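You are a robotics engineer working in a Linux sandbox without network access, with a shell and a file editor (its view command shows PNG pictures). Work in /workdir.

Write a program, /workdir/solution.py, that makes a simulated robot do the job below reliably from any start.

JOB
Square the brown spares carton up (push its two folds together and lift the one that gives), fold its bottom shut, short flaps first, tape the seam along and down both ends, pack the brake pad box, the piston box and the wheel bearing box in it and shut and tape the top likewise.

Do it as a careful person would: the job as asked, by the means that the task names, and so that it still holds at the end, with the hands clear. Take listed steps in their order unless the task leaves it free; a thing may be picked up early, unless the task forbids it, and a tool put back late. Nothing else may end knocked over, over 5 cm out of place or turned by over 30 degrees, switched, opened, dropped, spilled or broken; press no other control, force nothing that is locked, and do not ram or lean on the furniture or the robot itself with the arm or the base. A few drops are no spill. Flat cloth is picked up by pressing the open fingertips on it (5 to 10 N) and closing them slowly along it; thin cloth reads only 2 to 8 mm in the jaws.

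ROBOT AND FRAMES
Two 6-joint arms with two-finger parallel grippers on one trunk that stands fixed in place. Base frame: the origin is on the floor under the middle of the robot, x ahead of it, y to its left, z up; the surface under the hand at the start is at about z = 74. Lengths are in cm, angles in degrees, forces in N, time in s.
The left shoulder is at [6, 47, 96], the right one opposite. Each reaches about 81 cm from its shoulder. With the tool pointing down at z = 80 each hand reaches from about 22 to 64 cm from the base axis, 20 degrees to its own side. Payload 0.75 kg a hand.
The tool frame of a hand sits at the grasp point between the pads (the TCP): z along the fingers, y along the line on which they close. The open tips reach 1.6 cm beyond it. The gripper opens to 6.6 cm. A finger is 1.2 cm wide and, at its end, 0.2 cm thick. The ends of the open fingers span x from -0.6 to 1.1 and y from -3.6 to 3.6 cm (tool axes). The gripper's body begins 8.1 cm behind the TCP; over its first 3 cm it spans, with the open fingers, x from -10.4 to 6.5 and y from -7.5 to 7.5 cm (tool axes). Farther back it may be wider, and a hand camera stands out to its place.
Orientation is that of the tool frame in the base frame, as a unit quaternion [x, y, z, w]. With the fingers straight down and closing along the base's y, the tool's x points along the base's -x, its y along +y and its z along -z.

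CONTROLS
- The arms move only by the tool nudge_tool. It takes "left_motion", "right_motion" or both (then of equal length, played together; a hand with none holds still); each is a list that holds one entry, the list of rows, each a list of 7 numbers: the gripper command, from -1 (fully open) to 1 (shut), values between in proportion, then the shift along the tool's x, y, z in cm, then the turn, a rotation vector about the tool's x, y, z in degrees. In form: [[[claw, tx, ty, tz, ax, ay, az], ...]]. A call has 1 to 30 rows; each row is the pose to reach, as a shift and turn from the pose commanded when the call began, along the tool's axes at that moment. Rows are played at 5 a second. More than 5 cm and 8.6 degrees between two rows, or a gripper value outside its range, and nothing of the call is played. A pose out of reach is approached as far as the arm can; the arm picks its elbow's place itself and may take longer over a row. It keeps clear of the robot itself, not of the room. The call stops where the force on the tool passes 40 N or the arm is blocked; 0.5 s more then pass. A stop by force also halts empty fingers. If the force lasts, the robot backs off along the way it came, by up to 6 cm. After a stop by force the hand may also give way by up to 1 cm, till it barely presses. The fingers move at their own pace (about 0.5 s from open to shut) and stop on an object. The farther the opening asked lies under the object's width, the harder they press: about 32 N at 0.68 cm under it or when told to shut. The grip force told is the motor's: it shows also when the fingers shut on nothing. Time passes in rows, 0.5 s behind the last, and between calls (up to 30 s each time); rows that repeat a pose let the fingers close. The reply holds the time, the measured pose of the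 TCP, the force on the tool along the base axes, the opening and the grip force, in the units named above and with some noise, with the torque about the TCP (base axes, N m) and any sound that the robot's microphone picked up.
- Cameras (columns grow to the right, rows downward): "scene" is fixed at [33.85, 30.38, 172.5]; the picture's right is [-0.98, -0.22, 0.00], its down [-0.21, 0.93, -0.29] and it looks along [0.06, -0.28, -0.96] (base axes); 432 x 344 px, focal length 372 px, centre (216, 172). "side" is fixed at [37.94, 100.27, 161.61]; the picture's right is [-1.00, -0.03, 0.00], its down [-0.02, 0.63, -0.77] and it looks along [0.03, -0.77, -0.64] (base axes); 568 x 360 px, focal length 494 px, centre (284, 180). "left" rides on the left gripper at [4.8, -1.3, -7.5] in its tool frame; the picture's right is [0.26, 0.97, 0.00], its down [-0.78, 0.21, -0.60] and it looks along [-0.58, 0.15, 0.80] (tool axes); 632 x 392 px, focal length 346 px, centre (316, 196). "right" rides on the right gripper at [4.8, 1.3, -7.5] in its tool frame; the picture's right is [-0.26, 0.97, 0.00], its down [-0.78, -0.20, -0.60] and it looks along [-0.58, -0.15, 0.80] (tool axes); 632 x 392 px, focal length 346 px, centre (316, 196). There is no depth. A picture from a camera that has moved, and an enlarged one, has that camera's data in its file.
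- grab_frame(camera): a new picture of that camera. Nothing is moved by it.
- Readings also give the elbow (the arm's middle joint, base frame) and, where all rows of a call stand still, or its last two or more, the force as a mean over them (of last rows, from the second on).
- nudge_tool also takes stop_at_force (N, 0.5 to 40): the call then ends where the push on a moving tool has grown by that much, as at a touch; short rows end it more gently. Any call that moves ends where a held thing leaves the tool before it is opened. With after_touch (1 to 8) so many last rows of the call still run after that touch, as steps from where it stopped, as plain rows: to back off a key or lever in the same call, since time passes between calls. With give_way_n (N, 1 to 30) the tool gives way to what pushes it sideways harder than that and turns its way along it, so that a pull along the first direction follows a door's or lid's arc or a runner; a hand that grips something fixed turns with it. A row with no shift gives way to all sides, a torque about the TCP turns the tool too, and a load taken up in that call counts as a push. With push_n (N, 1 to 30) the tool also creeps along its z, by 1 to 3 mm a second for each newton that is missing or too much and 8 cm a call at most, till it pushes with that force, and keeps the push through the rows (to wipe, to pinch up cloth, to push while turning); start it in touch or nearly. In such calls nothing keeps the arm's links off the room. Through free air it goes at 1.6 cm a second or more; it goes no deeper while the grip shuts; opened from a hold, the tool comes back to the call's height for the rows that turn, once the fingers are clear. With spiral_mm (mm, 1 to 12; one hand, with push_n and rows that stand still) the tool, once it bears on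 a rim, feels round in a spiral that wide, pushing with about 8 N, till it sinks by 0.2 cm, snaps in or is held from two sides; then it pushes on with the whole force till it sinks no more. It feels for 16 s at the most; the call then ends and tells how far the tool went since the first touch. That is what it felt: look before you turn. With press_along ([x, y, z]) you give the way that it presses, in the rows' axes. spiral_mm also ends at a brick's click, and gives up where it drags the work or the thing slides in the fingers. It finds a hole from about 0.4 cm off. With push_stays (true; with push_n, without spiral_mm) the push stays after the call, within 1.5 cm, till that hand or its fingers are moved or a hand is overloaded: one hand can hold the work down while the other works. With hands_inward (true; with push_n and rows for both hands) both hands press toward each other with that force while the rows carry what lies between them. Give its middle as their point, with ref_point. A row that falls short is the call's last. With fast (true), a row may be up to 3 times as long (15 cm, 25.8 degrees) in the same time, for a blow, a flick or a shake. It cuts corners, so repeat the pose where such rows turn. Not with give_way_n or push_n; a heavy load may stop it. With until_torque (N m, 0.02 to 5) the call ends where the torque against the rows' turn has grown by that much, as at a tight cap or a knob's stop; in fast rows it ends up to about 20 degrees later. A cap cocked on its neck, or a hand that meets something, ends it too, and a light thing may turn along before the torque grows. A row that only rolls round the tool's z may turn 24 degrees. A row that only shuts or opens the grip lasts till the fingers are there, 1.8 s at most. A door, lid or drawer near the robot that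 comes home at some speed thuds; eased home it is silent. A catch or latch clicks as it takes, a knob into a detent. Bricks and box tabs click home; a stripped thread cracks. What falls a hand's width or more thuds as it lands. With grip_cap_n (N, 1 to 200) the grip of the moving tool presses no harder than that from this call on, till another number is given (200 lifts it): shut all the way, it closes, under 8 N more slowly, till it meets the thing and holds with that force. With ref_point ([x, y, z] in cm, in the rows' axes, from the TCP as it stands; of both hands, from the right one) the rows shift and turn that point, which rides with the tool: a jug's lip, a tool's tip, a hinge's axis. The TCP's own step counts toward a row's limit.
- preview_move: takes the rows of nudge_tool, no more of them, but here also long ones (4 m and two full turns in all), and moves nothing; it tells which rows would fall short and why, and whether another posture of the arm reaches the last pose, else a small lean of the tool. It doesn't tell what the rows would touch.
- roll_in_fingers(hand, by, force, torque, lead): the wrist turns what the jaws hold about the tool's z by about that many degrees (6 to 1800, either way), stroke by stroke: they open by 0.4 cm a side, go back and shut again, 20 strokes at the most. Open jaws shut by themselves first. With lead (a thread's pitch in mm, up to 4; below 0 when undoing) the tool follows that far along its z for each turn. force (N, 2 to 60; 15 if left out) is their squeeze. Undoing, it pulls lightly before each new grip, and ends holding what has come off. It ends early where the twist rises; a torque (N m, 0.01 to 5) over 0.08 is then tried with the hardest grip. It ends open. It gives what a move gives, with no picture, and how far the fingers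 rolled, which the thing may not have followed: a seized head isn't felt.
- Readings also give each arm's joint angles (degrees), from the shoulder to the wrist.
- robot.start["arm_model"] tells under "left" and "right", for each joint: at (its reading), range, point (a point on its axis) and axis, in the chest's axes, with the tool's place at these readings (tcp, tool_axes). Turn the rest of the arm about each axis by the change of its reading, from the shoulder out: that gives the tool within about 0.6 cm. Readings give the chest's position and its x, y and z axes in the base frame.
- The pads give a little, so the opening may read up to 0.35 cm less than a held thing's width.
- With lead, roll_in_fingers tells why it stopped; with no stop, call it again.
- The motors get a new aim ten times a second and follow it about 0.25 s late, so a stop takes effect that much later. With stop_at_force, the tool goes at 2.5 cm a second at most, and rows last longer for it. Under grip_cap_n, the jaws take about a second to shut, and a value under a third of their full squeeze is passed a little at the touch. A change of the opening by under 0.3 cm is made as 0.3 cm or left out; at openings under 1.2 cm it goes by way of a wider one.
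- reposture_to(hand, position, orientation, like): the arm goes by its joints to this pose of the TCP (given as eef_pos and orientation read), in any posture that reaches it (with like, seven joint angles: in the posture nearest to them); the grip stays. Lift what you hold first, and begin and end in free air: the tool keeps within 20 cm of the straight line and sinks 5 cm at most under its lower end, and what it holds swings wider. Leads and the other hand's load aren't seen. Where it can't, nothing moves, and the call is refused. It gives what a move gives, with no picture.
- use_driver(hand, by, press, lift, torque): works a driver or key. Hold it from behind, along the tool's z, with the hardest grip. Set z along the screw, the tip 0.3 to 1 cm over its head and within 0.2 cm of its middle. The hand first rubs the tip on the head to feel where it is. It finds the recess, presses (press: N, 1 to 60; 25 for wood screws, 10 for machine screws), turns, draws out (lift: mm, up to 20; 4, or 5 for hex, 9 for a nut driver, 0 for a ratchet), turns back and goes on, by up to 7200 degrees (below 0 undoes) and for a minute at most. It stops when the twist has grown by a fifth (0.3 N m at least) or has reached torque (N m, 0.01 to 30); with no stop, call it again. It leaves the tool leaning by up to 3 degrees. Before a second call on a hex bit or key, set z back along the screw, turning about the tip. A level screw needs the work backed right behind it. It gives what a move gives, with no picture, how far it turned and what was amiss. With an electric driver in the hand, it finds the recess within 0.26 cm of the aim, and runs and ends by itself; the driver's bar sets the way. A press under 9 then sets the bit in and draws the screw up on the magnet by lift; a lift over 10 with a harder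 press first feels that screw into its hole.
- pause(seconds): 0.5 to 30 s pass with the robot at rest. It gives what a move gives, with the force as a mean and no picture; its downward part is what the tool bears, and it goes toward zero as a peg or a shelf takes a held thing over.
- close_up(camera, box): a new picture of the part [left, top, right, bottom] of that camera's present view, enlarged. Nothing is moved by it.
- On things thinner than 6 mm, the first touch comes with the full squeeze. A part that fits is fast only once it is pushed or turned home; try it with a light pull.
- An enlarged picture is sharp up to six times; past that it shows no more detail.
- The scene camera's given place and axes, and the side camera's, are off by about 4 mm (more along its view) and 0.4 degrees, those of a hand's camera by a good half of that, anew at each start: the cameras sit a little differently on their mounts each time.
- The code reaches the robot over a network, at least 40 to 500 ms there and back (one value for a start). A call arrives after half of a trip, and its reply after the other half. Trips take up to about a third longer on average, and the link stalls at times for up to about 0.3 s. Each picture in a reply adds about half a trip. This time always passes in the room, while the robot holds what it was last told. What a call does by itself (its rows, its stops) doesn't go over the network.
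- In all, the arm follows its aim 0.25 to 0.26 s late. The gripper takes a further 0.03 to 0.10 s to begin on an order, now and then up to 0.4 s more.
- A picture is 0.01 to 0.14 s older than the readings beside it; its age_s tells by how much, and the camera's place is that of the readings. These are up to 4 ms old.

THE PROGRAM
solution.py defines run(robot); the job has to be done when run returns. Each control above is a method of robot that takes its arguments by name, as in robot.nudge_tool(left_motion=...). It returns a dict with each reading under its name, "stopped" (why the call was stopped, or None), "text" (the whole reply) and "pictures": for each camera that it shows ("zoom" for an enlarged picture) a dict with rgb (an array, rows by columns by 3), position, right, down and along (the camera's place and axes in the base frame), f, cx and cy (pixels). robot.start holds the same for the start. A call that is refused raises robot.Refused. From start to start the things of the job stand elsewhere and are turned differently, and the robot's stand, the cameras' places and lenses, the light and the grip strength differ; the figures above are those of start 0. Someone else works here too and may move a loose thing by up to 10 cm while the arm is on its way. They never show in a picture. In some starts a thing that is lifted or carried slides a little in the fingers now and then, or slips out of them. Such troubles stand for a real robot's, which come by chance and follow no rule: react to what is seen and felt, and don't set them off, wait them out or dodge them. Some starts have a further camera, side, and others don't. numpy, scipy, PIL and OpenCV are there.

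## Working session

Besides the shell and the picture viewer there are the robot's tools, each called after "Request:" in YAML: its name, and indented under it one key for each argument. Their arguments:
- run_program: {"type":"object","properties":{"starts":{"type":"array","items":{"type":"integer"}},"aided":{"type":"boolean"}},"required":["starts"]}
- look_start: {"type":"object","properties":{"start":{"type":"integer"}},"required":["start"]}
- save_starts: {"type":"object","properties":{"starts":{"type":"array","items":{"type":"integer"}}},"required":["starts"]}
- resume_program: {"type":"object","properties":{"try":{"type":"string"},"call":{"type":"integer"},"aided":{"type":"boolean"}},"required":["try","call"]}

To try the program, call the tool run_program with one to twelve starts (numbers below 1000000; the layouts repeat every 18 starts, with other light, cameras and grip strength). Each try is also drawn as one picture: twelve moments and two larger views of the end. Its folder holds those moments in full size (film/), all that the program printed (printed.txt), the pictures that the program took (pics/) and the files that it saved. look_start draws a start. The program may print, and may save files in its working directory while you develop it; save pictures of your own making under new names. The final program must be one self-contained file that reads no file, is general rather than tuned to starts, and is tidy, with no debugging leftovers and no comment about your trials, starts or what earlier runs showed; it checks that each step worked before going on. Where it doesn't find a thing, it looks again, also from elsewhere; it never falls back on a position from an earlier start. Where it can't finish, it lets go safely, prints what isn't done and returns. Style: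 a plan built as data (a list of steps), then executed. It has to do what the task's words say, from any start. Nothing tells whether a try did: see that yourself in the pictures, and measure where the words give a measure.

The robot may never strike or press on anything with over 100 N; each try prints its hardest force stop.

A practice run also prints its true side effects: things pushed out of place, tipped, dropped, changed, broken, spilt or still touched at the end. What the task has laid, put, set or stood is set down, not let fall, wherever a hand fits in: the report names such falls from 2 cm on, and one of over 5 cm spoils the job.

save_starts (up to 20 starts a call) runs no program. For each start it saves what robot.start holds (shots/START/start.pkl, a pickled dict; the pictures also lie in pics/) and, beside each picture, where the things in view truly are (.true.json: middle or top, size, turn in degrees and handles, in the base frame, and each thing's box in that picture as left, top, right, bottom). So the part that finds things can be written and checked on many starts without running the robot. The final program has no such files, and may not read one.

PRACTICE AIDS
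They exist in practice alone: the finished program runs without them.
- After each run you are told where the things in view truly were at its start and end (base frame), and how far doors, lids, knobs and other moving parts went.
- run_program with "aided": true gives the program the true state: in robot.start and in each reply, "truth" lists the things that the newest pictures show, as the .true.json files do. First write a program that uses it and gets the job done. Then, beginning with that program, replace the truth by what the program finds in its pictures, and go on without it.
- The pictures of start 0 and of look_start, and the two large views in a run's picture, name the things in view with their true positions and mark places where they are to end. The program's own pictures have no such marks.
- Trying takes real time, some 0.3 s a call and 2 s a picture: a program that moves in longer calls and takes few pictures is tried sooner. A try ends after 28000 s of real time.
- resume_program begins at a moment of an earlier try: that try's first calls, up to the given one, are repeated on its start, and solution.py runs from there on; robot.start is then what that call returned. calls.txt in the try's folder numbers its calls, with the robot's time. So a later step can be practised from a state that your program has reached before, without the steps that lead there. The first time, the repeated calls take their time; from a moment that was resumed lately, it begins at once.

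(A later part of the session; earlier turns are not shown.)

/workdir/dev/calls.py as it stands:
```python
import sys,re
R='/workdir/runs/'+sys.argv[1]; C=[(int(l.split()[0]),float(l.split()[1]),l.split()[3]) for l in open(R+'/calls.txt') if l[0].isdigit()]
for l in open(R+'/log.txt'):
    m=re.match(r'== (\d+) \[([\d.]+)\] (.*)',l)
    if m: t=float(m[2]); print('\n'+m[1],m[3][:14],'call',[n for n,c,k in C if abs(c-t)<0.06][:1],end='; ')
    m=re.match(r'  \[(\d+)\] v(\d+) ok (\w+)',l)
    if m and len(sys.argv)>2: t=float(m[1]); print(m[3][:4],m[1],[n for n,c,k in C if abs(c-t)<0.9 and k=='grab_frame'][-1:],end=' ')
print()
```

```bash
cd /workdir && sed -n 1,330p src/j_job.py
```

```text
# --------------------------------------------------------------------------- the job
# Where the carton is worked on, chosen for the reach of both arms, and the room that it needs there.
TAPE_PLACE, PACK_PLACE = spot_at(39.7, -15.8, -100, LEVEL), spot_at(40.5, 0.5, -90, LEVEL)
WORK_PLACE = Block(vec(41, -12, LEVEL), np.eye(3), vec(14, 23.5, 9))
OPEN_PLACE = vec(45, -55, LEVEL)            # where the right hand can lift the gun whichever way it points
# Where the hand goes in the carton with each box: its place, direction and lean, and how it takes the box.
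Slot = namedtuple('Slot', 'along across direction lean first_lean ahead depth on')
SLOTS = {BRAKE: Slot(-5, 3.1, 126, 32, 26, 2.2, -0.15, None), PISTON: Slot(5.5, 2.7, 47, 27, 27, 0.8, 0, None),
         BEARING: Slot(-5, 3.1, 126, 32, 32, 1.7, 0.3, BRAKE)}
BOX_LEANS = 20, 35, 5, 48, 59               # of a hand that sets a box aside; the flatter ones reach farther
FLOOR, LOWEST = 0.75, 5.4                   # heights of the carton's inner floor, and of the TCP as deep as the hand fits in
# Where the tape has to lie: along the carton, and up from the middle of its walls.
SEAM, LEGS = [(along, 5.3) for along in range(-10, 11, 2)], list(product((-10.9, 10.9), (4.3, 2.8, 1.3)))


def gap_between(points, blocks):
    """The least level distance of the points from the blocks."""
    return min((np.linalg.norm(np.maximum(np.abs((points - middle) @ axes) - half, 0), axis=1).min()
                for middle, axes, half in blocks), default=np.inf)


def footprint(spot, size):
    return spot.holds([np.mgrid[-0.5:0.5:5j, -0.5:0.5:3j, 0:1:2j].reshape(3, -1).T * size])[0]


def strip_shows(views, body, track):
    """Tells whether the colour is stronger than on the card beside it, all along the track. Glare may wash it out in a view."""
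    def contrast(view, along, up):
        points = vec([body.at(along, across, up) for across in (-3.4, 3.4, -1.7, -0.9, 0.9, 1.7)])
        strength = cv2.remap(cv2.blur(view.tints[1], (3, 3)), np.float32(view.pixels(points)), None, cv2.INTER_LINEAR)[0]
        faced = up > 5 or (view.place - body.middle) @ body.along / along > 1.5
        return strength[2:].max() / strength[:2].max() if faced and strength[:2].min() > 0.07 else 0

    return all(any(contrast(view, *point) > 1.33 for view in views) for point in track)


class Job(Watcher):
    """The steps of the job. Each looks first, does what is still to do, and checks the result."""

    def __init__(self, robot):
        super().__init__(robot)
        self.fold_push = 15                 # N; raised when the fold does not give
        self.opened = False                 # whether the folds were pushed before
        self.cramped = 0                    # how often an arm had no room in this step; more is then made
        self.leg = 5.4                      # how far down the end the roller goes to begin a strip
        self.gun_home = None                # where the gun was taken from, till it is back there

    def both(self, stages, **options):
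        self.move({hand: [stage[hand] for stage in stages] for hand in HANDS}, **options)

    def ready_both(self, stages):
        self.get_ready({hand: [stage[hand] for stage in stages] for hand in HANDS}, CARTON)
        return self.confirm(self.carton, *HANDS)

    @property
    def body(self):
        """The middle of the standing carton's walls."""
        return self.carton.spot.raised(MIDDLES[self.carton.form.stance])

    @property
    def flat_place(self):
        """Where the carton is opened: far enough from the gun to leave the right hand room."""
        return spot_at(40.5, max(-9.5, self.gun.spot.middle[1] + 39.5), -90, LEVEL)

    # ------------------------------------------------------------------ moving the carton
    def bring(self, goal):
        for play in (0.5 if self.cramped else 1.3, 1.6, 2, 2.5):
            self.see(self.carton)
            if self.carton.spot.near(goal, play, 3 * play):
                return
            along, across, _ = np.abs((goal.middle - self.carton.spot.middle) @ self.carton.spot.axes)
            if self.carton.form.stance == LYING:
                self.drag(goal)
            elif self.carton.form.stance == BOTTOM_UP:
                self.carry(goal, self.carton.form, (MIDDLES[BOTTOM_UP],) * 2, lift=1.5)
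            elif across < 0.3 * along:
                self.carry(goal, self.carton.form, (6.5, 6.5), lean=65)
            else:
                self.carry(goal, self.carton.form, (8.9, 8.9), lift=0.8)
        raise Trouble('the carton could not be brought to its place')

    def drag(self, goal):
        """Slides the lying carton over the table, pressed flat. The left hand helps where it reaches."""
        start, high, paths = self.carton.spot, 15 * sin(self.carton.form.wall), {}
        for hand, point in (('right', (5, 0)), ('left', (-16, -6))):
            at, pull = partial(on_flat, point), 2.5 * unit(goal.at(*point) - start.at(*point))
            ways = [at(start, 11 + high / 2), at(start, 1), at(start), at(start, 0, -4 * Z), at(start, 0, -8 * Z),
                    *[at(start.toward(goal, share), 0, pull - 8 * Z) for share in np.linspace(0.05, 1, 6)],
                    at(goal), at(goal, 5 + high)]
            if hand == 'right' or self.can(hand, ways, CARTON):
                paths[hand] = ways
        self.get_ready(paths, CARTON)
        self.confirm(self.carton, *paths)
        self.move({hand: ways[1:4] for hand, ways in paths.items()}, speed=1.1, hold=2)
        felt = {hand: (self.arms[hand].point(TIP) - ways[3].p) * Z for hand, ways in paths.items()}
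        for part in (slice(4, -2), slice(-2, None)):
            self.move({hand: [way._replace(p=way.p + felt[hand]) for way in ways[part]] for hand, ways in paths.items()},
                      speed=1.1, spin=3, hold=1)
        self.put(self.carton, goal)

    def carry(self, goal, form, heights, rolls=(0, 0), lift=0, lean=86):
        """Takes the carton between both hands to the goal, rolling it about its length on the way."""
        start = self.carton.spot

        def at(share, up, gap=0, push=6):
            height, roll = (a + share * (b - a) for a, b in (heights, rolls))
            return between_hands(start.toward(goal, share), height + up, roll, gap, push, lean)

        take = [at(0, 0, 3.5, 0), at(0, 0, 1, 0), at(0, 0, 0, 0), at(0, 0)]
        bring = [at(share, lift) for share in np.linspace(0, 1, 7)]
        leave = [at(1, 0.1), at(1, 0.1, 0, 0), at(1, 0.1, 3.5, 0)]
        self.ready_both(take + bring + leave)
        self.both(take[1:], speed=0.7, hold=3)
        self.both(bring, speed=1.5, spin=5)
        self.put(self.carton, goal, form)
        self.both(leave[:1], speed=0.8, hold=1)
        self.both(leave[1:], speed=0.8)

    def square(self):
        """Opens the flat carton by its two folds, and creases it past square so that it stays open."""
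        self.clear_work_place()
        if self.carton.form.stance != LYING or self.carton.form.wall >= SQUARE:
            return
        self.bring(self.flat_place)
        self.crease_folds(self.lift_fold())
        self.locate(self.carton)
        if self.carton.form.wall < SQUARE:
            raise Trouble('the carton has not stayed square')

    def fold_stages(self):
        """The lying carton's lower wall, and the stages in which the fingertips come to its folds and lift one.
        Folds that were opened before give at once."""
        spot, wall = self.carton.spot, self.carton.form.wall
        front, middle = Spot(spot.at(-7.5 * cos(wall)), spot.along), max(30, wall + 15)

        def pushing(angle, share=1):
            share *= 1 if wall < FLAT + 2 else min(1, (angle - wall + 10) / 50)
            return at_folds(front, angle, share * np.interp(angle, [8, 16, 30, 40, 86], [self.fold_push, 11, 8, 6, 2.5]))

        come = [at_folds(front, wall, 0, gap, lift) for gap, lift in ((2, 4), (1.3, 0.5), (0.6, 0.1), (0.4, 0))]
        push = [pushing(wall, share) for share in np.linspace(0.1, 1, 10)] + [pushing(wall + 3), pushing(wall + 6)]
        begin, rise = ([pushing(angle) for angle in np.linspace(*ends, 7)[1:]] for ends in ((wall + 6, middle), (middle, 86)))
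        return front, come, push, begin, rise

    def lift_fold(self):
        """Pushes the folds together and lifts the right one till the short walls stand. Returns the lower wall."""
        front, come, push, begin, rise = self.fold_stages()
        views = self.ready_both(come + begin + rise)
        if self.opened:
            self.measure_wall(views)
            front, come, push, begin, rise = self.fold_stages()
        self.opened = True
        self.both(come[1:2], speed=1.2)
        self.both(come[2:], speed=0.4)
        self.both(push[:-2], hold=1)
        self.mark('push')
        self.both(push[-2:], speed=0.2)
        self.mark('give')
        self.both(begin, speed=0.6)
        self.mark('mid')
        if not -2.5 < (self.astray('right') - self.astray('left')) @ front.along < 1:
            self.fold_push += 3
            self.both([push[3], push[0], *come[1::-1]], speed=0.6)
            raise Trouble('the fold has not given')
        self.put(self.carton, Spot(front.at(7.5 * cos(80)), front.along), Form(LYING, 80))
        self.both(rise, speed=0.8)
        self.mark('risen')
        return front

    def crease_folds(self, front):
        """Pins the right wall upright and lifts the left fold, so that the walls bend well past square."""
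        hinge = Spot(vec(*self.arms['left'].point(LEAD)[:2], LEVEL) + 21.3 * front.along, front.along)
        try:
            for angles in ((0,), (5, 10, 15, 20), (30, 37, 43)):
                self.both([past_square(hinge, angle) for angle in angles], speed=0.5, spin=3, hold=2, stop_at_force=32)
                self.mark(f'past{angles[-1]}')
                if angles[-1] < 30 and (self.astray('right')[2] < -0.8 or self.astray('left') @ front.along < -0.9):
                    raise Trouble('a fingertip has slipped from its fold')
        except Trouble:
            self.both([past_square(hinge, 0, 1), *(at_folds(front, angle) for angle in (80, 60, 40)),
                       at_folds(front, 30, 0, 3), at_folds(front, 30, 0, 3, 6)], speed=1)
            raise
        self.both([past_square(hinge, angle, 1) for angle in (35, 25, 15, 5, 0)], speed=1.5)
        self.move({'left': [Way(hinge.at(-25.3, 0, 1.5), at=LEAD)]}, speed=1.5)
        self.move({'right': [Way(hinge.at(up=18), at=LEAD)]}, speed=1)
        self.put(self.carton, Spot(hinge.at(-9.2), hinge.along), Form(LYING, 80))

    def stand_up(self):
        self.square()
        if self.carton.form.stance == LYING:
            self.carry(PACK_PLACE, Form(BOTTOM_UP), (7.7, MIDDLES[BOTTOM_UP]), (0, 90), lift=5.5)
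            self.locate(self.carton)
        if self.carton.form.stance == LYING:
            raise Trouble('the carton has not been stood up')

    def turn_over(self):
        """Open and upright the carton has the same outline as shut and bottom up; the tape tells them apart."""
        self.clear_work_place()
        if self.carton.form.stance == BOTTOM_UP:
            self.carry(PACK_PLACE, Form(UPRIGHT), (8.9, 8.9), (-90, 90), lift=4.5)
        if strip_shows(self.locate(self.carton), self.carton.spot.raised(MIDDLES[BOTTOM_UP]), SEAM):
            self.reshape(stance=BOTTOM_UP, shorts=85, front=90, back=90)
            raise Trouble('the carton has not been turned over')

    # ------------------------------------------------------------------ folding
    def fold(self):
        """Folds the short flaps in, and the long ones over them."""
        self.see(self.carton)
        creases = {'shorts': self.crease_shorts, 'front': partial(self.crease, -1), 'back': partial(self.crease, 1)}
        for flaps, crease in creases.items():
            if not getattr(self.carton.form, flaps):
                self.clear_work_place()
                self.bring(PACK_PLACE)
                crease()
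                if not self.rule_out(self.locate(self.carton), **{flaps: 0}):
                    self.reshape(**{flaps: 0})
                    raise Trouble('the flaps have not stayed folded')

    def reshape(self, **angles):
        self.put(self.carton, self.carton.spot, self.carton.form._replace(**angles))

    def crease_shorts(self):
        """Folds both short flaps in at once under spread fingertips, which keep the carton square."""
        at = partial(on_short_flaps, self.body, 0)
        come = [at(0, 5.5, lift, push, wall=self.carton.form.wall) for lift, push in ((4.5, 0), (1.5, 0), (0, 0), (-0.1, 1.5))]
        crease = [at(angle, reach, 0, 18 / reach) for angle, reach in
                  ((6, 5.5), (20, 5.5), (35, 5.5), (50, 5.2), (65, 4.7), (80, 4.3), (95, 4), (105, 4))]
        leave = [at(90, 4), at(65, 4, 1), at(45, 3, 2), at(90, -4, 4.5)]
        self.ready_both(come + crease + leave)
        self.both(come[1:2], speed=0.8)
        self.both(come[2:] + crease[:2], speed=0.3)
        self.mark('shorts20')
        self.both(crease[2:], speed=0.6, hold=5)
        self.mark('shorts')
        self.both(leave, speed=1.2)
        self.reshape(wall=90, shorts=PRESSED)

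    def crease(self, flap):
        """Holds the short flaps down and creases one long flap over them."""
        at, shorts = partial(on_short_flaps, self.body, flap), self.carton.form.shorts
        come = [at(90, -4, 4), at(shorts, 3.3, 1.5), at(shorts + 5, 3.3), at(92, 2.8, 0, 4)]
        down = partial(at, 100, 2.5, 0, 6)
        crease = [down(roll) for roll in range(0, 81, 10)] + [down(80, gap) for gap in (6.2, 5.7, 5.2, 4.8, 4.4)]
        leave = [down(80, 5.5), down(80), down(40), down(), at(90, 2.5, 1.5), at(90, -4, 3.5)]
        self.ready_both(come + crease + leave)
        self.both(come[1:], speed=0.7)
        self.mark('astride')
        self.both(crease, speed=0.8, spin=5, hold=3)
        self.both(leave, speed=1.2)
        self.reshape(shorts=85, **{'front' if flap < 0 else 'back': CREASED})

    def shut_flaps(self):
        """Presses both long flaps flat at once; the left hand stays to hold them."""
        body = self.body

        def at(angle, lift=0, push=0):
            (left, down), (right, force) = (on_long_flap(body, flap, along, 5.5, angle, lift, push)
                                            for flap, along in ((-1, 0), (1, 3)))
            return {'left': holding(body)._replace(p=left, force=down),
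                    'right': Way(right, leaning(-body.along, 45), SHUT, force, PAD)}

        come = [at(25, 4), at(28, 0.8)]
        press = [at(angle, 0, push) for angle, push in ((31, 0.5), (40, 1.3), (52, 2.3), (65, 3.3), (78, 4), (90, 5))]
        hold = [holding(body, across=2, lift=0.5, push=3), holding(body, across=2, push=8), holding(body)]
        leave = [at(90, lift)['right'] for lift in (0, 3, 8)]
        self.ready_both(come + press + [{'left': left, 'right': right} for left, right in zip(hold, leave)])
        self.both(come[1:], speed=1.2)
        self.both(press, speed=0.6)
        self.mark('pressed')
        self.move({'left': hold}, speed=0.6, hold=1)
        self.move({'right': leave}, speed=1.5)
        self.reshape(front=90, back=90)
        if not self.shows_shut(self.locate(self.carton, self.end_views())):
            raise Trouble('the flaps are not held shut')

    def shows_shut(self, views):
        return self.carton.form.front == 90 and all(self.rule_out(views, back=angle) for angle in (CREASED, PRESSED))

    def end_views(self):
        """Low pictures of the carton's ends by the hands that are free."""
        body = self.body
        return [view for hand, side in SIDES.items() for view in self.views_from(
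            hand, (self.viewpoint(hand, body.at(-side * far, -aside, up), body.at(-side * 7, 0, 4), spin)
                   for far, aside, up in ((32, 6, 22), (28, 8, 26), (24, 8, 28)) for spin in (0, 40, -40)))]

    # ------------------------------------------------------------------ taping
    def tape(self):
        """Lays one strip up one end, along the seam and down the other end."""
        self.see(self.carton)
        if self.gun_home:
            self.fetch_gun()
        if self.carton.form.back == 90 and self.tape_shows():
            return
        self.see(self.gun)
        self.clear_work_place()
        self.bring(TAPE_PLACE)
        self.shut_flaps()
        self.take_gun()
        self.start_strip()
        self.end_strip()
        self.return_gun()
        self.move({'left': [holding(self.body, -2, 0.5, 0, 0), holding(self.body, -2, 0, 9, 0)]}, speed=1.5)
        self.fetch_gun()
        if not self.tape_shows():
            self.leg = min(5.8, self.leg + 0.5)
            raise Trouble('the tape does not hold the seam and both ends')

    def roller(self, *place, **options):
        return with_roller(self.arms['right'].hold, self.body, *place, **options)

    def take_gun(self):
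        """Lifts the gun by its handle, so that it swings down in the fingers and hangs from them."""
        arm, at = self.arms['right'], partial(on_gun, self.gun.spot, GRIP)
        come = [at(0, 4, 7)._replace(claw=OPEN), at(0, 4, 0.2)]
        rise = [at(tilt, 4 + tilt / 2, 0.2) for tilt in (10, 20, 30, 40, 50, 58)] + [at(58, 34, 6)]
        self.get_ready({'right': come + rise}, GUN)
        self.confirm(self.gun, 'right')
        self.grasp('right', self.gun, self.gun.spot, come[1], 2.1, 200)
        self.gun_home = self.gun_home or self.gun.spot
        arm.load = GUN_MASS / 2, np.zeros(3)
        self.move({'right': rise}, speed=1.8)
        arm.hold = Hold(self.gun, PINCH, 95)
        lean = 34
        for play in (3, 3, 4, 8):
            self.see_gun()
            lack = PIVOT - arm.hold.pivot
            if lack < play:
                return
            lean += min(lack, 18)
```

```bash
cd /workdir && sed -n 330,667p src/j_job.py; cat src/y_plan.py src/z_run.py
```

```text
            lean += min(lack, 18)
            self.move({'right': [at(58, lean, lean / 2 - 11)]}, spin=2, hold=2)
            arm.hold = arm.hold.moved(0, 0, min(lack, 18))
        raise Trouble('the tape gun does not hang as it should')

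    def see_gun(self):
        arm = self.arms['right']
        self.see_hold('right')
        arm.load = GUN_MASS, arm.hold.points(GUN_MIDDLE)

    def return_gun(self):
        """Stands the gun on its nose and lays it down where it lay."""
        arm, spot = self.arms['right'], self.gun_home
        lean = min(arm.hold.pivot - 64, 46)

        def at(share, lift=0.2):
            grip = share * (arm.hold.pinch - PIN @ arm.hold.axes) + (1 - share) * (GRIP - X)
            tilt = share * (arm.hold.pivot - lean)
            return on_gun(spot, grip, tilt, np.interp(tilt, [0, 64], [4, lean]), lift)

        self.get_ready({'right': [at(1, 7), at(1, 1)]}, 'table')
        with suppress(Trouble):
            self.see_gun()
        self.move({'right': [at(1, 1)]}, speed=1.5, spin=4)
        arm.load = GUN_MASS / 2, np.zeros(3)
        self.move({'right': [at(share) for share in np.linspace(0.88, 0, 8)]}, speed=1.5)
        self.release('right', spot, at(0, 8))

    def fetch_gun(self):
        """Checks that the gun lies in its place, and brings it back there if it has slipped from the fingers."""
        gun = self.gun
        for _ in range(5):
            self.locate(gun)
            if gun.form == PLATE_DOWN and gun.spot.near(self.gun_home, 3, 15):
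                self.gun_home = None
                return
            if not (self.lift_gun() or self.slide_gun() if gun.form in (PLATE_DOWN, PLATE_UP) else self.tip_gun()):
                self.bring(PACK_PLACE)
        raise Trouble('the tape gun could not be brought back')

    def stroke_gun(self, track):
        """Takes shut fingertips along a track of points and forces. Tells whether there was a way."""
        for lean, hand, direction in product((0, 15, 30), reversed(HANDS), range(0, 360, 45)):
            ways = [Way(point, leaning(about_z(direction) @ X, lean), SHUT, -push * Z, TIP) for point, push in track]
            if self.can(hand, ways, GUN):
                self.get_ready({hand: ways}, GUN)
                self.move({hand: ways[1:]}, speed=1)
                return True
        return False

    def tip_gun(self):
        """Presses on the gun where it stands on edge and pulls it over, onto its plate if there is room."""
        gun, spot = self.gun, self.gun.spot
        hub, upward = spot.at(*gun.rested(HUB, gun.form)), spot.axes @ gun.resting(gun.form)[1][:, 2]
        others = [block for name in (CARTON, 'leaflet', 'platform') for block in self.blocks[name]]
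        for toward in sorted((-upward, upward), key=lambda way: gap_between([hub + 11 * way], others) < 1):
            if self.stroke_gun([(hub + far * toward + up * Z, push) for far, up, push in
                                ((1, 9, 0), (1, 5, 0), (1, 5, 7), (4.5, 4.9, 7), (8, 3.6, 4), (8, 9, 0))]):
                self.put(gun, Spot(spot.middle + 7 * toward, spot.along), PLATE_UP if toward @ upward > 0 else PLATE_DOWN)
                return True
        return False

    def slide_gun(self):
        """Presses on the roll of the lying gun and slides it to where the hand has room for its handle."""
        gun, spot = self.gun, self.gun.spot
        top = spot.at(*gun.rested(HUB - 1.5 * Y, gun.form)) + 2.9 * Z
        shift = (OPEN_PLACE - top) * (1, 1, 0) + self.dice.normal(size=3) * (1.5, 1.5, 0)
        pull = [(top + share * shift, 10) for share in (0, 0, 1)]
        if self.stroke_gun([(top + 5 * Z, 0), (top, 0), *pull, (top + shift, 0), (top + shift + 5 * Z, 0)]):
            self.put(gun, Spot(spot.middle + shift, spot.along))
            return True
        return False

    def lift_gun(self):
        """Lifts the lying gun in a light grip, so that it swings down, and lays it at its place. One that lies plate
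        up is taken with the hand turned round. Tells whether there was a way."""
        gun, spot, arm = self.gun, self.gun.spot, self.arms['right']
        turned = gun.form == PLATE_UP
        grip = spot.at(*gun.rested(GRIP - 2.4 * turned * X, gun.form) + 0.2 * Z)
        for first, last, ahead in product((4, 25, -20, 40), (10, 0, 25), (8, 0)):
            low, high = (leaning(spot.along, lean) @ about_z(180 * turned) for lean in (first, last))
            ways = [Way(grip - 7 * low[:, 2], low, OPEN), Way(grip, low), Way(grip + ahead * spot.along + 27 * Z, high)]
            if self.can('right', ways, GUN):
                self.get_ready({'right': ways}, GUN)
                self.confirm(gun, 'right')
                self.grasp('right', gun, spot, ways[1], 2.1, 12)
                arm.load = GUN_MASS / 2, np.zeros(3)
                gun.form, arm.hold = PLATE_DOWN, Hold(gun, PINCH + 2 * turned * Z, 105 - last if turned else 75 + last)
                self.move({'right': ways[2:]}, speed=1.5)
                self.move({'right': [Way(None)]}, hold=3, grip_cap_n=200)
                self.mark('lifted')
                self.return_gun()
                return True
        return False

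    def start_strip(self):
        """Sticks the tape to the left end and rolls it up and along the seam. The next strip begins a little
        short of where this one took, so that the two do not overlap at the middle of the wall."""
        roller, hold, depth = self.roller, partial(holding, self.body), self.leg
        self.move({'right': [roller(26, 0, 20, across=7), roller(15, 3, 35, across=9), roller(0, 3, 45, across=11),
                             roller(-14, 3, 45, across=9), roller(-15.5, 2, 38)]})
        self.see_gun()
        slant = next((slant for slant in range(13, 18)
                      if self.can('right', [roller(-11.85, 1.6 - depth, slant, (9.5, 0))], CARTON, room=6)), 18)
        self.move({'right': [roller(-14.2, -1, 28), roller(-13.2, -depth, slant)]}, speed=1.5)
        self.settle('right')
        self.mark('wall')
        self.heard = ''
        self.move({'right': [roller(-11.85, -depth, slant), roller(-11.85, 0.2 - depth, slant, (4, 0))]}, speed=0.4)
        for rise, push in ((0.4, 7.5), (0.8, 8.5), (1.2, 9.5), (1.6, 9.5)):
            self.move({'right': [roller(-11.85, rise - depth, slant, (push, 0))]}, speed=0.4, hold=4)
            self.mark('stick')
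            if 'rip' in self.heard:
                self.leg = max(4.6, depth - rise + 0.25)
                break
        self.move({'right': [roller(-11.85, -3, 18, (6.5, 1.5)), roller(-11.85, -1.6, 22, (5.5, 1.5))]}, speed=0.4)
        self.mark('up')
        self.move({'right': [roller(-11.85, -0.3, 24, (3.5, 1.5)), roller(-11.6, 1, 24, (2.5, 0.5)),
                             roller(-10.6, 1.2, 24, (2, -0.5)), roller(-8.4, 1, 24, (2, -2.5))]}, speed=0.3)
        self.mark('edge')
        self.check_tape()
        self.move({'left': [Way(None), hold(0, 0.5, 0.8, 0), hold(0, -6.2, 0.8, 0), hold(0, -6.2, 0, 11)]}, speed=1)
        self.move({'right': [roller(along, 1, slant, (3.5, -push))
                             for along, slant, push in ((-7.5, 24, 3), (-6, 24, 7), (0, 27, 7), (8, 34, 7))]}, speed=0.6)
        self.mark('top')
        self.check_tape()

    def check_tape(self):
        if 'rip' not in self.heard.split('snap')[-1]:
            raise Trouble('the tape does not come off the roll')

    def end_strip(self):
        """Rolls the tape over the right edge and down that end, and cuts it there."""
        roller, hold = self.roller, partial(holding, self.body)
        self.move({'left': [hold(0, -6.2, 0, 0), hold(0, -6.2, 1, 0), hold(-2, 0.5, 1, 0), hold(-2, 0.5)]}, speed=1)
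        self.move({'right': [roller(9.5, 1, 40, (3.5, -7)), roller(11, 1, 44, (2.5, -3)), roller(13.2, 1, 48, (1, 0)),
                             roller(13.2, -0.8, 54)]}, speed=0.4, spin=2)
        self.mark('off')
        self.settle('right')
        self.move({'right': [roller(11.85, -1.3, 54), roller(11.85, -1.3, 54, (-5, -1))]}, speed=0.4, hold=2)
        self.mark('over')
        self.heard, depth, arm = '', 4, self.arms['right']
        for slant in (54, 50, 44, 38, 30):
            self.move({'right': [roller(11.85, -depth, slant, (-5, -1.5))]}, speed=0.4, spin=2)
            self.mark(f'down{slant}')
            if 'snap' in self.heard:
                break
            depth += np.clip(arm.point(arm.at)[2] - self.body.at(up=5.25 - 5.5)[2], 0, 1.5)
        self.move({'right': [roller(11.85, -depth, slant), roller(14.5, -depth + 0.5, slant), roller(19, 1, 25)]}, speed=1)

    def tape_shows(self):
        """Tells whether the carton's flaps are shut under a strip that runs along the seam and down each end."""
        views = self.locate(self.carton, self.end_views())
        return self.shows_shut(views) and strip_shows(views, self.body, SEAM + LEGS)

    # ------------------------------------------------------------------ boxes
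    def grasp(self, hand, thing, spot, way, width, squeeze):
        arm = self.arms[hand]
        self.move({hand: [way]}, speed=1.5)
        self.move({hand: [Way(None, claw=SHUT)]}, hold=5, grip_cap_n=squeeze)
        if abs(self.width(hand) - width) > 0.6:
            raise Trouble(f'the fingers have not closed on the {thing.name}')
        p, R = arm.pose
        arm.hold = Hold(thing, (p + R @ PIN - spot.middle) @ spot.axes * (1, 0, 1), heading((-R[2, 2], -R[2, 0])))
        thing.spot = spot
        del self.blocks[thing.name]

    def release(self, hand, spot, away, claw=OPEN):
        arm = self.arms[hand]
        thing, arm.hold, arm.load = arm.hold.thing, None, None
        self.move({hand: [Way(None, claw=claw)]}, hold=4)
        self.put(thing, spot)
        self.move({hand: [away._replace(claw=claw)]}, speed=1.5)

    def pick(self, hand, box, spot, ways):
        self.get_ready({hand: ways}, box.name)
        self.confirm(box, hand)
        self.grasp(hand, box, spot, ways[1], box.form[1], 15)
        self.move({hand: ways[2:]}, speed=1.5)

    def set_down(self, hand, spots):
        """Sets the held box level on the table, at the first of the spots that the hand can get to."""
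        arm = self.arms[hand]
        for spot in spots:
            if self.can(hand, ways := with_box(arm.hold, spot)[:3], 'table', room=0):
                self.get_ready({hand: ways}, 'table')
                with suppress(Trouble):
                    self.see_hold(hand)
                _, low, down, away = with_box(arm.hold, spot)
                self.move({hand: [low, down]}, speed=1, hold=1)
                return self.release(hand, spot, away)
        raise Trouble(f'there is no place to set the {arm.hold.thing.name} down')

    def into_carton(self, box, spot, height=LOWEST):
        slot = SLOTS[box.name]
        R = leaning(about_z(slot.direction) @ spot.along, slot.lean)
        return [Way(spot.at(slot.along, slot.across, up), R) for up in (19 + box.form[2], height)]

    def packing_grasps(self, box, spot, carton):
        """Hands and ways that take a box standing at the spot as its place in the carton needs."""
        slot, grasps, blocks = SLOTS[box.name], [], self.blocks
        self.blocks = {**blocks, CARTON: blocks_round(carton, Carton.shape_of(Form(UPRIGHT)))}
        for hand in HANDS:
            for end in spot.both_ways:
                ways = on_box(end, slot.first_lean, min(slot.ahead, box.form[0] / 4), box.form[2] - slot.depth)
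                if self.can(hand, ways, box.name) and self.can(hand, self.into_carton(box, carton), CARTON, *BOXES):
                    grasps.append((hand, end, ways))
        self.blocks = blocks
        return grasps

    def in_the_way(self, spot, size, more=0):
        """Tells whether a box there would meet the carton or the hands. A tall one reaches up to the hand's wide body."""
        track = [block for share in (0, 0.33, 0.67, 1)
                 for block in blocks_round(self.carton.spot.toward(self.flat_place, share), [np.vstack(self.carton.shape)])]
        left_hand = Block(self.flat_place.at(-26.5, 0.5), np.eye(3), vec(5.5 if size[2] < 4 else 8, 10, 9))
        return gap_between(footprint(spot, size), [WORK_PLACE, left_hand, *track]) < 0.5 + 0.8 * self.cramped + more

    def clear_work_place(self):
        """Sets aside the boxes that are in the way of the work, or that could not be packed from where they stand."""
        for thing in self.carton, *self.loose_boxes:
            self.see(thing)
        flat = self.carton.form.wall < SQUARE
        for box in sorted(self.loose_boxes, key=lambda box: -box.spot.middle[1]):
            if self.in_the_way(box.spot, box.form) or flat and not self.packing_grasps(box, box.spot, PACK_PLACE):
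                self.set_aside(box)

    def set_aside(self, box):
        """Moves a box out of the way, to where it can be packed from; one hand may pass it to the other by way of
        the table. Tells whether there was a way."""
        def final(hand, spot):
            return not self.in_the_way(spot, box.form, 1) and all(
                self.packing_grasps(box, Spot(spot.middle + play, spot.along), PACK_PLACE) for play in (X, -X, Y, -Y))

        def passing(hand, spot):
            return any(self.can(OTHER[hand], on_box(end, 20, 0, box.form[2] - 2), box.name) for end in spot.both_ways)

        return any(self.shift(box, tilts, final) or self.shift(box, tilts, passing) and self.shift(box, [0], final)
                   for tilts in ([0], [-9, 9], [-17, 17]))

    def shift(self, box, tilts, suits):
        """Moves a box to the nearest free spot that suits. Tells whether there was one."""
        height, grasps = max(2.3, box.form[2] - 1.2), {}
        for ahead, lean, hand, end, tilt in product((0, -box.form[0] / 4), BOX_LEANS, HANDS, box.spot.both_ways, tilts):
            if self.can(hand, ways := on_box(end, lean, ahead, height, tilt), box.name):
                grasps.setdefault((hand, lean), (end, ahead, ways))
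        for spot in self.free_spots(box) if grasps else []:
            for (hand, lean), (end, ahead, ways) in grasps.items():
                if self.can(hand, on_box(spot, lean, ahead, height), box.name, room=10):
                    if not suits(hand, spot):
                        break
                    self.pick(hand, box, end, ways)
                    self.set_down(hand, [spot])
                    self.locate(box)
                    return True
        return False

    def free_spots(self, box):
        """Spots of the table with room for a box: the roomy, near and handy ones first, in a slightly random order."""
        def cost(place):
            moved, reach = (np.linalg.norm(place - point[:2]) for point in (box.spot.middle, self.arms['left'].shoulder))
            return moved + 2.5 * max(0, reach - 54) + 2 * self.dice.random()

        others = [block for name, blocks in self.blocks.items() if name not in ('table', 'platform', box.name)
                  for block in blocks]
        places = sorted(product(range(24, 65, 2), range(-40, 60, 2)), key=cost)
        for room in (3, 1.5):
            for x, y in places:
                for direction in (-30, 0, -60, 30, -90, 60, 90):
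                    spot = spot_at(x, y, direction, LEVEL)
                    points = footprint(spot, box.form)
                    if gap_between(points, others) > room and self.table_round(points) > room:
                        yield spot

    def pack(self, name):
        box, slot = self.things[name], SLOTS[name]
        self.bring(PACK_PLACE)
        if not box.fresh and self.lies_in_carton(box):
            self.blocks.pop(name, None)
            return
        self.locate(box)
        if not self.packing_grasps(box, box.spot, self.carton.spot) and not self.set_aside(box):
            self.bring(TAPE_PLACE)
            self.set_aside(box)
            self.bring(PACK_PLACE)
        grasps = self.packing_grasps(box, box.spot, self.carton.spot)
        if not grasps:
            raise NoRoom(f'the {name} cannot be taken as the carton needs')
        hand, end, ways = grasps[0]
        arm = self.arms[hand]
        self.pick(hand, box, end, ways)
        self.get_ready({hand: self.into_carton(box, self.carton.spot)}, CARTON, 'table')
        slide, _, swing = self.see_hold(hand)
        if abs(slide) > 1 or abs(swing) > 12:
            raise Trouble(f'the {name} has slid in the fingers')
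        below = -(arm.hold.points(box.shape[0]) @ arm.pose_of(arm.aim)[1].T)[:, 2].min()
        floor = FLOOR + (self.things[slot.on].form[2] if slot.on else 0)
        above, down = self.into_carton(box, self.carton.spot, max(LOWEST, floor + below))
        self.move({hand: [down]}, speed=1.2, hold=2)
        self.release(hand, self.carton.spot, above, max(OPEN, claw_for(self.width(hand) + 1)))
        del self.blocks[name]
        if not self.lies_in_carton(box):
            raise Trouble(f'the {name} does not show in the carton')

    def lies_in_carton(self, box):
        views = self.locate(self.carton)
        inside = self.carton.spot.holds([CORNERS * (10, 7, 4) + 5 * Z])
        return max((likeness(view, box.colours)[cover(view, inside) > 0] > 0.5).sum() for view in views) > 400

    # ------------------------------------------------------------------ ending
    def withdraw(self):
        for hand in HANDS:
            self.stand_back(hand)

    def recover(self):
        """Puts down what the hands hold, and takes them away from the work."""
        for thing in self.things.values():
            thing.fresh = False
        for hand in reversed(HANDS):
            arm = self.arms[hand]
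            self.move({hand: [Way(None)]}, hold=6)
            if arm.hold and self.width(hand) < 1:
                thing = arm.hold.thing
                self.put(thing, Spot(vec(*arm.pose[0][:2], LEVEL), thing.spot.along))
                arm.hold = arm.load = None
            self.back_off(hand)
            if arm.hold and arm.hold.thing is self.gun:
                self.return_gun()
            elif arm.hold:
                self.set_down(hand, chain([arm.hold.thing.spot], self.free_spots(arm.hold.thing)))

    def back_off(self, hand):
        """Takes a hand that is close to something a little way off, in the direction that frees it most."""
        arm, clearance = self.arms[hand], self.gauge(hand, ['table'])
        p, R = arm.pose_of(arm.aim)
        shifts = [3 * unit(shift) for shift in (-R[:, 2], Z, *(Z + about_z(angle) @ X * 2 for angle in range(0, 360, 45)))]
        ends = [(q, shift) for shift in shifts if (q := arm.nearest(p + shift, R, arm.aim)) is not None and arm.room(q) > 2]
        if ends and self.gauge(hand)(arm.aim) < 2:
            self.move({hand: [Way(p + max(ends, key=lambda end: min(3, clearance(end[0])))[1])]}, speed=1)

# --------------------------------------------------------------------------- the plan
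Step = namedtuple('Step', 'words action')
PLAN = [Step('calibrate the arms', Job.calibrate),
        Step('find the things', Job.survey),
        Step('square the carton up', Job.square),
        Step('stand it bottom up', Job.stand_up),
        Step('fold its bottom shut', Job.fold),
        Step('tape its bottom', Job.tape),
        Step('turn it over', Job.turn_over),
        *[Step(f'pack the {name}', partial(Job.pack, name=name)) for name in BOXES],
        Step('fold its top shut', Job.fold),
        Step('tape its top', Job.tape),
        Step('take the hands away', Job.withdraw)]
TRIES = 8


def carry_out(job, step):
    """Tells whether the step worked; after a trouble the hands let go safely and try anew."""
    job.cramped = 0
    for attempt in range(TRIES):
        try:
            if attempt:
                job.recover()
            step.action(job)
            return True
        except (Trouble, job.robot.Refused) as trouble:
            print(f'Trouble at "{step.words}": {trouble}')
            job.cramped += isinstance(trouble, NoRoom)
    return False


def run(robot):
    job = Job(robot)
    for number, step in enumerate(PLAN):
        if not carry_out(job, step):
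            for action in (job.recover, job.withdraw):
                with suppress(Trouble, robot.Refused):
                    action()
            print('Not done:', '; '.join(step.words for step in PLAN[number:]))
            return
    print('The job is done.')
```

```bash
cd /workdir && cat src/g_things.py src/i_poses.py
```

```text
# --------------------------------------------------------------------------- the things of the job
CARTON, GUN, BRAKE, PISTON, BEARING = 'carton', 'tape gun', 'brake pad box', 'piston box', 'wheel bearing box'
BOXES = {BRAKE: ('red', (9, 5, 3)), PISTON: ('blue', (7.5, 5.4, 5.2)), BEARING: ('yellow', (8, 4.6, 2.8))}
LYING, BOTTOM_UP, UPRIGHT = 'lying', 'bottom up', 'upright'
MIDDLES = {BOTTOM_UP: 12.55, UPRIGHT: 5.35}         # height of the middle of the standing carton's walls
FLAT, SQUARE = 2, 68                                # angles between the walls: when flat, and the least that will do
CREASED, PRESSED = 28, 51                           # to where a flap springs back, from creasing and from lying flat

# The gun lies on its side plate. Its axes run from the handle to the roller, to the side of the roll, and up.
GUN_MASS, GUN_MIDDLE, ROLLER = 0.4, vec(11, 1.5, 2.9), vec(23.75, -3.55, 2.9)
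HANDLE = [CORNERS * (6.5, 1, 1.6) + (0.5, 0, 2.9), CORNERS * (0.75, 1, 0.85) + (6.25, 0, 1.15)]
PLATE = vec(*[(u, v, w) for u, v in ((5.5, -1.2), (5.5, 3.8), (16.2, 3.8), (24, -2.8), (23.4, -3.6)) for w in (0, 0.3)])
ROLL = [vec(*[(u, v, w) for u, v in outline for w in (0.5, 5.3)]) for outline in
        ([(13 + 5 * cos(a), 2.95 + 5 * sin(a)) for a in range(0, 360, 15)], [(16.6, 6.4), (23, -4.2)])]
HUB = vec(13, 2.95, 2.9)
PLATE_DOWN, PLATE_UP, ON_ROLL, ON_BACK = (0, 0), (180, -3), (-90, -21), (90, -7)    # how it may rest: its roll and pitch
PIN = vec(1.2, 0, 0.9)                              # the point of the pads about which a held thing swings
PINCH = vec(1, 0, 0.9)                              # the point of the hanging gun that lies there

# The carton's stance, the angle between its walls, and the angles by which its upper flaps are folded in.
Form = namedtuple('Form', 'stance wall shorts front back', defaults=(90, 0, 0, 0))


class Thing:
    """Something of the job, as it was last seen. Its form is what may differ about its shape, a list of convex hulls."""
    directions = range(-180, 180, 20)       # in which it is sought
    firmness = 150                          # the least number of pixels that have to pin it down
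    play = 0.08                             # the share of its pixels that may speak against its place

    def __init__(self, name, colours, form):
        self.name, self.colours, self.form, self.spot = name, colours, form, None
        self.fresh = False                  # whether it was left alone since it was seen

    @property
    def shape(self):
        return self.shape_of(self.form)

    @property
    def likely(self):
        """The forms in which it is sought."""
        return [self.form]

    def middle(self, form):
        return np.vstack(self.shape_of(form)).mean(0)

    def mask(self, view, spot, form):
        """The pixels in which its colours would show."""
        return cover(view, spot.holds(self.shape_of(form)))


class Carton(Thing):
    directions = range(-160, -10, 20)

    @staticmethod
    @lru_cache(None)
    def shape_of(form):
        slant = 7.5 * vec(cos(form.wall), sin(form.wall), 0)
        folds = [-10.5 * X - slant, 10.5 * X - slant, 10.5 * X + slant, -10.5 * X + slant]
        walls, flaps = [], []
        for k, (angle, half) in enumerate(((form.front, 5.05), (form.shorts, 4.7), (form.back, 5.05), (form.shorts, 4.7))):
            start, end = folds[k], folds[(k + 1) % 4]
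            along = unit(end - start)
            out, foot = cross(along, Z), 5.35 if form.stance == UPRIGHT else half + 7.5
            walls.append(vec(*[fold + up * Z + face * out
                               for fold in (start, end) for up in (-foot, half) for face in (0, 0.35)]))
            flap, normal = Z * cos(angle) - out * sin(angle), Z * sin(angle) + out * cos(angle)
            flaps.append(vec(*[edge + 0.17 * out + half * Z + reach * flap + face * normal
                               for edge in (start + 0.1 * along, end - 0.1 * along)
                               for reach in (0, 7.5) for face in (-0.17, 0.17)]))
        if form.stance == LYING:
            return [hull[:, [0, 2, 1]] + (0.35 + slant[1]) * Z for hull in walls + flaps]
        return [hull + MIDDLES[form.stance] * Z for hull in [np.vstack(walls), *flaps]]

    @staticmethod
    def variants(form):
        if form.stance == LYING:
            return [Form(LYING, wall) for wall in (FLAT, 7, 13, 22, 32, 44, 56, 68, 80, 90)] + [Form(BOTTOM_UP)]
        changes = [dict.fromkeys(flaps, angle) for flaps in (['front'], ['back'], ['front', 'back'])
                   for angle in (0, CREASED, PRESSED)]
        changes += [{'shorts': angle} for angle in (0, PRESSED, 85)]
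        if form.stance == BOTTOM_UP and not form.shorts:
            changes += [{'wall': wall} for wall in (45, 60, 72, 82, 90, 100)] + [{'stance': LYING, 'wall': 80}]
        return [form._replace(**change) for change in changes]


class Gun(Thing):
    likely = [PLATE_DOWN, PLATE_UP, ON_ROLL, ON_BACK]
    play = 0.2                              # glare may wash its roll out
    balls = vec(*[(u, 0, 2.9, 1.9) for u in (-4.5, -1.5, 1.5, 4.5)], (8, 0, 1.4, 2.6), (17, -1, 1.4, 2.6), (20, -2, 1.4, 2.2),
                *[(13 + 2.6 * cos(a), 2.95 + 2.6 * sin(a), 2.9, 3.2) for a in range(0, 360, 60)],
                *[(23, -3, w, 1.7) for w in (1.3, 2.9, 4.5)])

    @staticmethod
    @lru_cache(None)
    def resting(form):
        """The gun's origin and axes, in the axes of the spot at which it rests in that way."""
        axes = about_y(form[1]) @ turn(X, form[0])
        return -2.9 * axes[:, 2] * (1, 1, 0) - (np.vstack([*HANDLE, *ROLL, PLATE]) @ axes[2]).min() * Z, axes

    def rested(self, points, form):
        origin, axes = self.resting(form)
        return origin + points @ axes.T

    def shape_of(self, form):
        return [self.rested(hull, form) for hull in HANDLE + ROLL]

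    def variants(self, form):
        return self.likely

    def mask(self, view, spot, form):
        plate, = spot.holds([self.rested(PLATE, form)])
        hides = (view.place - plate[0]) @ (plate[1] - plate[0]) < 0
        return np.uint8(super().mask(view, spot, form) > cover(view, [plate] * int(hides)))


class Box(Thing):
    """Its form is its length, width and height as it stands: on its bottom, its side or its end."""
    directions, firmness = range(0, 180, 30), 20

    @property
    def balls(self):
        length, width, height = self.form
        return vec(*[(u * length, 0, height / 2, math.hypot(width, height) / 2) for u in (-0.3, 0, 0.3)])

    def shape_of(self, form):
        return [(CORNERS + Z) * form / 2]

    def variants(self, form):
        length, width, height = BOXES[self.name][1]
        return [(length, width, height), (width, height, length)] + [(length, height, width)] * (width - height > 0.5)


class Hold(namedtuple('Hold', 'thing pinch pivot')):
    """How a thing sits in the fingers: its own point that the pads pinch, and the angle by which it has swung down."""

    @cached_property
    def axes(self):
        return leaning(X, self.pivot).T

    def points(self, own):
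        """Points of the thing in the tool's axes."""
        return PIN + (own - self.pinch) @ self.axes.T

    def moved(self, along, up, swing):
        return Hold(self.thing, self.pinch + (along, 0, up), self.pivot + swing)

    @cached_property
    def balls(self):
        return np.c_[self.points(self.thing.balls[:, :3]), self.thing.balls[:, 3]]


def blocks_round(spot, hulls):
    return [Block(spot.at(*(hull.max(0) + hull.min(0)) / 2), spot.axes, np.ptp(hull, axis=0) / 2) for hull in hulls]

# --------------------------------------------------------------------------- poses of the hands at the work
LEAD = vec(0, 0, 1.7)                       # the front corner of leaning fingertips
PAD = vec(0.8, 0, 1.7)                      # where leaning fingertips bear on something level
GRIP, NOSE = vec(1.6, 0, 2.9), vec(24.75, 0, 0)     # where the fingers take the gun, and the edge on which it tilts
PIVOT = 111                                 # the gun's angle in the fingers at work


def on_flat(point, spot, lift=0, force=None):
    """The open fingertips on the flat carton, upright so that they do not slip."""
    return Way(spot.at(*point, 1 + lift), leaning(spot.across, 0), OPEN, force, TIP)


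def at_folds(front, wall, push=0, gap=0, lift=0):
    """Shut fingertips in the two folds of the lying carton, whose walls stand at that angle to its lower long wall."""
    lean, under = np.interp(wall, [20, 85], [24, 54]), np.interp(wall, [FLAT, 12, 60, 90], [-0.1, -0.35, -0.35, 0])
    return {'left': Way(front.at(-10.6 - 0.2 * sin(wall) - gap, 0, sin(lean) - 0.2 + lift), leaning(front.along, lean),
                        SHUT, push * front.along - min(push, 1.5) * Z, LEAD),
            'right': Way(front.at(10.6 + 15 * cos(wall) + gap, 0, 15 * sin(wall) + under + lift), leaning(-front.along, 30),
                         SHUT, -push * front.along, LEAD)}


def past_square(hinge, angle, push=3.5):
    """The left fingertips lift the long wall about its hinge while the right ones pin the short wall upright."""
    wall = hinge.along * cos(angle) - Z * sin(angle)
    return {'left': Way(hinge.at(up=0.45) - 21.3 * wall, leaning(hinge.along, 54), SHUT, push * wall, LEAD),
            'right': Way(hinge.at(up=15.15), leaning(-hinge.along, 30), SHUT, -9 * Z, LEAD)}


def between_hands(spot, height, roll=0, gap=0, push=0, lean=86):
    """Both hands with spread fingertips on the carton's short walls, rolled about its length."""
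    return {hand: Way(spot.at(-side * (10.9 + gap), 0, height), turn(-spot.along, roll) @ leaning(side * spot.along, lean),
                      claw_for(3.3), side * push * spot.along, TIP) for hand, side in SIDES.items()}


def on_short_flaps(body, flap, angle, reach, lift=0, push=0, roll=0, gap=6.6, wall=90):
    """The open hands on the short flaps: with both fingertips (flap 0), or astride a long flap (-1 front, 1 back).
    The tips meet a steep flap end on, where they do not slip."""
    ways = {}
    for hand, side in SIDES.items():
        inward = about_z(wall - 90) @ body.along * side
        normal, outward = Z * sin(angle) - inward * cos(angle), inward * sin(angle) + Z * cos(angle)
        R = leaning(inward, np.clip(96 - angle, 55, 88))
        outer = flap * np.sign(R[:, 1] @ body.across)
        ways[hand] = Way(body.at(-side * 10.67, flap * 2.48, 4.7) + reach * outward + (0.3 + lift) * normal,
                         R @ about_z(outer * roll), claw_for(gap), -push * normal, vec(0.6, -outer * (gap / 2 + 0.1), 1.7))
    return ways


def on_long_flap(body, flap, along, reach, angle, lift=0, push=0):
    """A point on the outside of a long flap, and a push there."""
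    inward = -flap * body.across
    normal, outward = Z * sin(angle) - inward * cos(angle), inward * sin(angle) + Z * cos(angle)
    return body.at(along, flap * 7.68, 5.05) + reach * outward + (0.25 + lift) * normal, -push * normal


def holding(body, along=0.3, across=1.3, lift=0, push=15):
    """The shut left fingers, camera up, lying across the seam from the front."""
    skew, lean = (np.interp(across, [-6.2, -1], ends) for ends in ([32, 18], [42, 63]))
    R = leaning(body.along * sin(skew) + body.across * cos(skew), lean) @ about_z(180)
    return Way(body.at(along, across, 5.3 + lift), R, SHUT, -push * Z, LEAD)


def on_gun(spot, grip, tilt, lean, lift=0):
    """The hand at that point of the gun while the gun stands on its nose, tilted up by that angle."""
    return Way(spot.at(*NOSE + about_y(tilt) @ (grip - NOSE) + lift * Z), leaning(spot.along, lean))


def with_roller(hold, body, along, up, slant, push=(0, 0), across=0):
    """The gun's roller at a place measured from the seam's middle, the handle ahead by the slant.
    Allows for the give of the grip, and of the wrist, which sets the roller aside."""
    force = push[0] * body.along + push[1] * Z
    u, v = -Z * cos(slant) - body.along * sin(slant), Z * sin(slant) - body.along * cos(slant)
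    R = np.column_stack([u, v, cross(u, v)]) @ hold.axes.T
    roller, middle = hold.points(ROLLER), hold.points(GUN_MIDDLE)
    moment = (cross(R @ roller, -force) + cross(R @ middle, -9.81 * GUN_MASS * Z)) @ cross(u, v) / 100
    give = turn(hold.axes[:, 2], np.sign(moment) * np.interp(abs(moment), [0, 0.5, 0.9, 1.3, 2.5], [0, 1.8, 5.5, 7, 8]))
    across += np.interp(along, [-11, -8, 12], [0.65, 0.15, 0.35]) + np.interp(push[0], [-5, 0], [-0.4, 0])
    return Way(body.at(along, across, 5.25 + up), R @ give.T, SHUT, force, give @ roller)


def on_box(spot, lean, ahead, height, tilt=0):
    """Ways to a box along the open fingers, and up with it. A tilt to the side reaches farther."""
    R, p = turn(spot.along, tilt) @ leaning(spot.along, lean), spot.at(ahead, 0, height + 2 * abs(sin(tilt)))
    return [Way(p - 7 * R[:, 2], R, OPEN), Way(p, R), Way(p + 6 * Z, R)]


def with_box(hold, spot):
    """Ways down to the spot with a held box, and away from it along the fingers."""
    R = spot.axes @ hold.axes.T
    return [Way(spot.at(*hold.pinch) + shift, R, at=PIN) for shift in (5 * Z, 1.5 * Z, -0.05 * Z, Z - 6 * R[:, 2])]
```

```bash
cd /workdir && python3 dev/calls.py 161_start150 x | tail -60; ls runs/161_start150/pics | tail -50; cat runs/161_start150/printed.txt
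```

```text
199_left.json
199_left.png
205_left.json
205_left.png
208_right.json
208_right.png
211_right.json
211_right.png
216_left.json
216_left.png
219_left.json
219_left.png
224_left.json
224_left.png
230_left.json
230_left.png
233_right.json
233_right.png
236_right.json
236_right.png
241_left.json
241_left.png
244_left.json
244_left.png
248_left.json
248_left.png
254_left.json
254_left.png
257_right.json
257_right.png
260_right.json
260_right.png
265_left.json
265_left.png
268_left.json
268_left.png
273_left.json
273_left.png
279_left.json
279_left.png
282_right.json
282_right.png
285_right.json
285_right.png
289_left.json
289_left.png
292_left.json
292_left.png
297_left.json
297_left.png
Trouble at "square the carton up": the fingers have not closed on the brake pad box
Trouble at "square the carton up": the brake pad box is not where it was seen
Trouble at "square the carton up": the brake pad box is not where it was seen
Trouble at "square the carton up": the brake pad box is not where it was seen
Trouble at "square the carton up": the brake pad box is not where it was seen
Trouble at "square the carton up": the brake pad box is not where it was seen
Trouble at "square the carton up": the brake pad box is not where it was seen
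Trouble at "square the carton up": the brake pad box is not where it was seen
Not done: square the carton up; stand it bottom up; fold its bottom shut; tape its bottom; turn it over; pack the brake pad box; pack the piston box; pack the wheel bearing box; fold its top shut; tape its top; take the hands awayTraceback (most recent call last):
  File "/workdir/dev/calls.py", line 3, in <module>
    for l in open(R+'/log.txt'):
             ~~~~^^^^^^^^^^^^^^
FileNotFoundError: [Errno 2] No such file or directory: '/workdir/runs/161_start150/log.txt'
```

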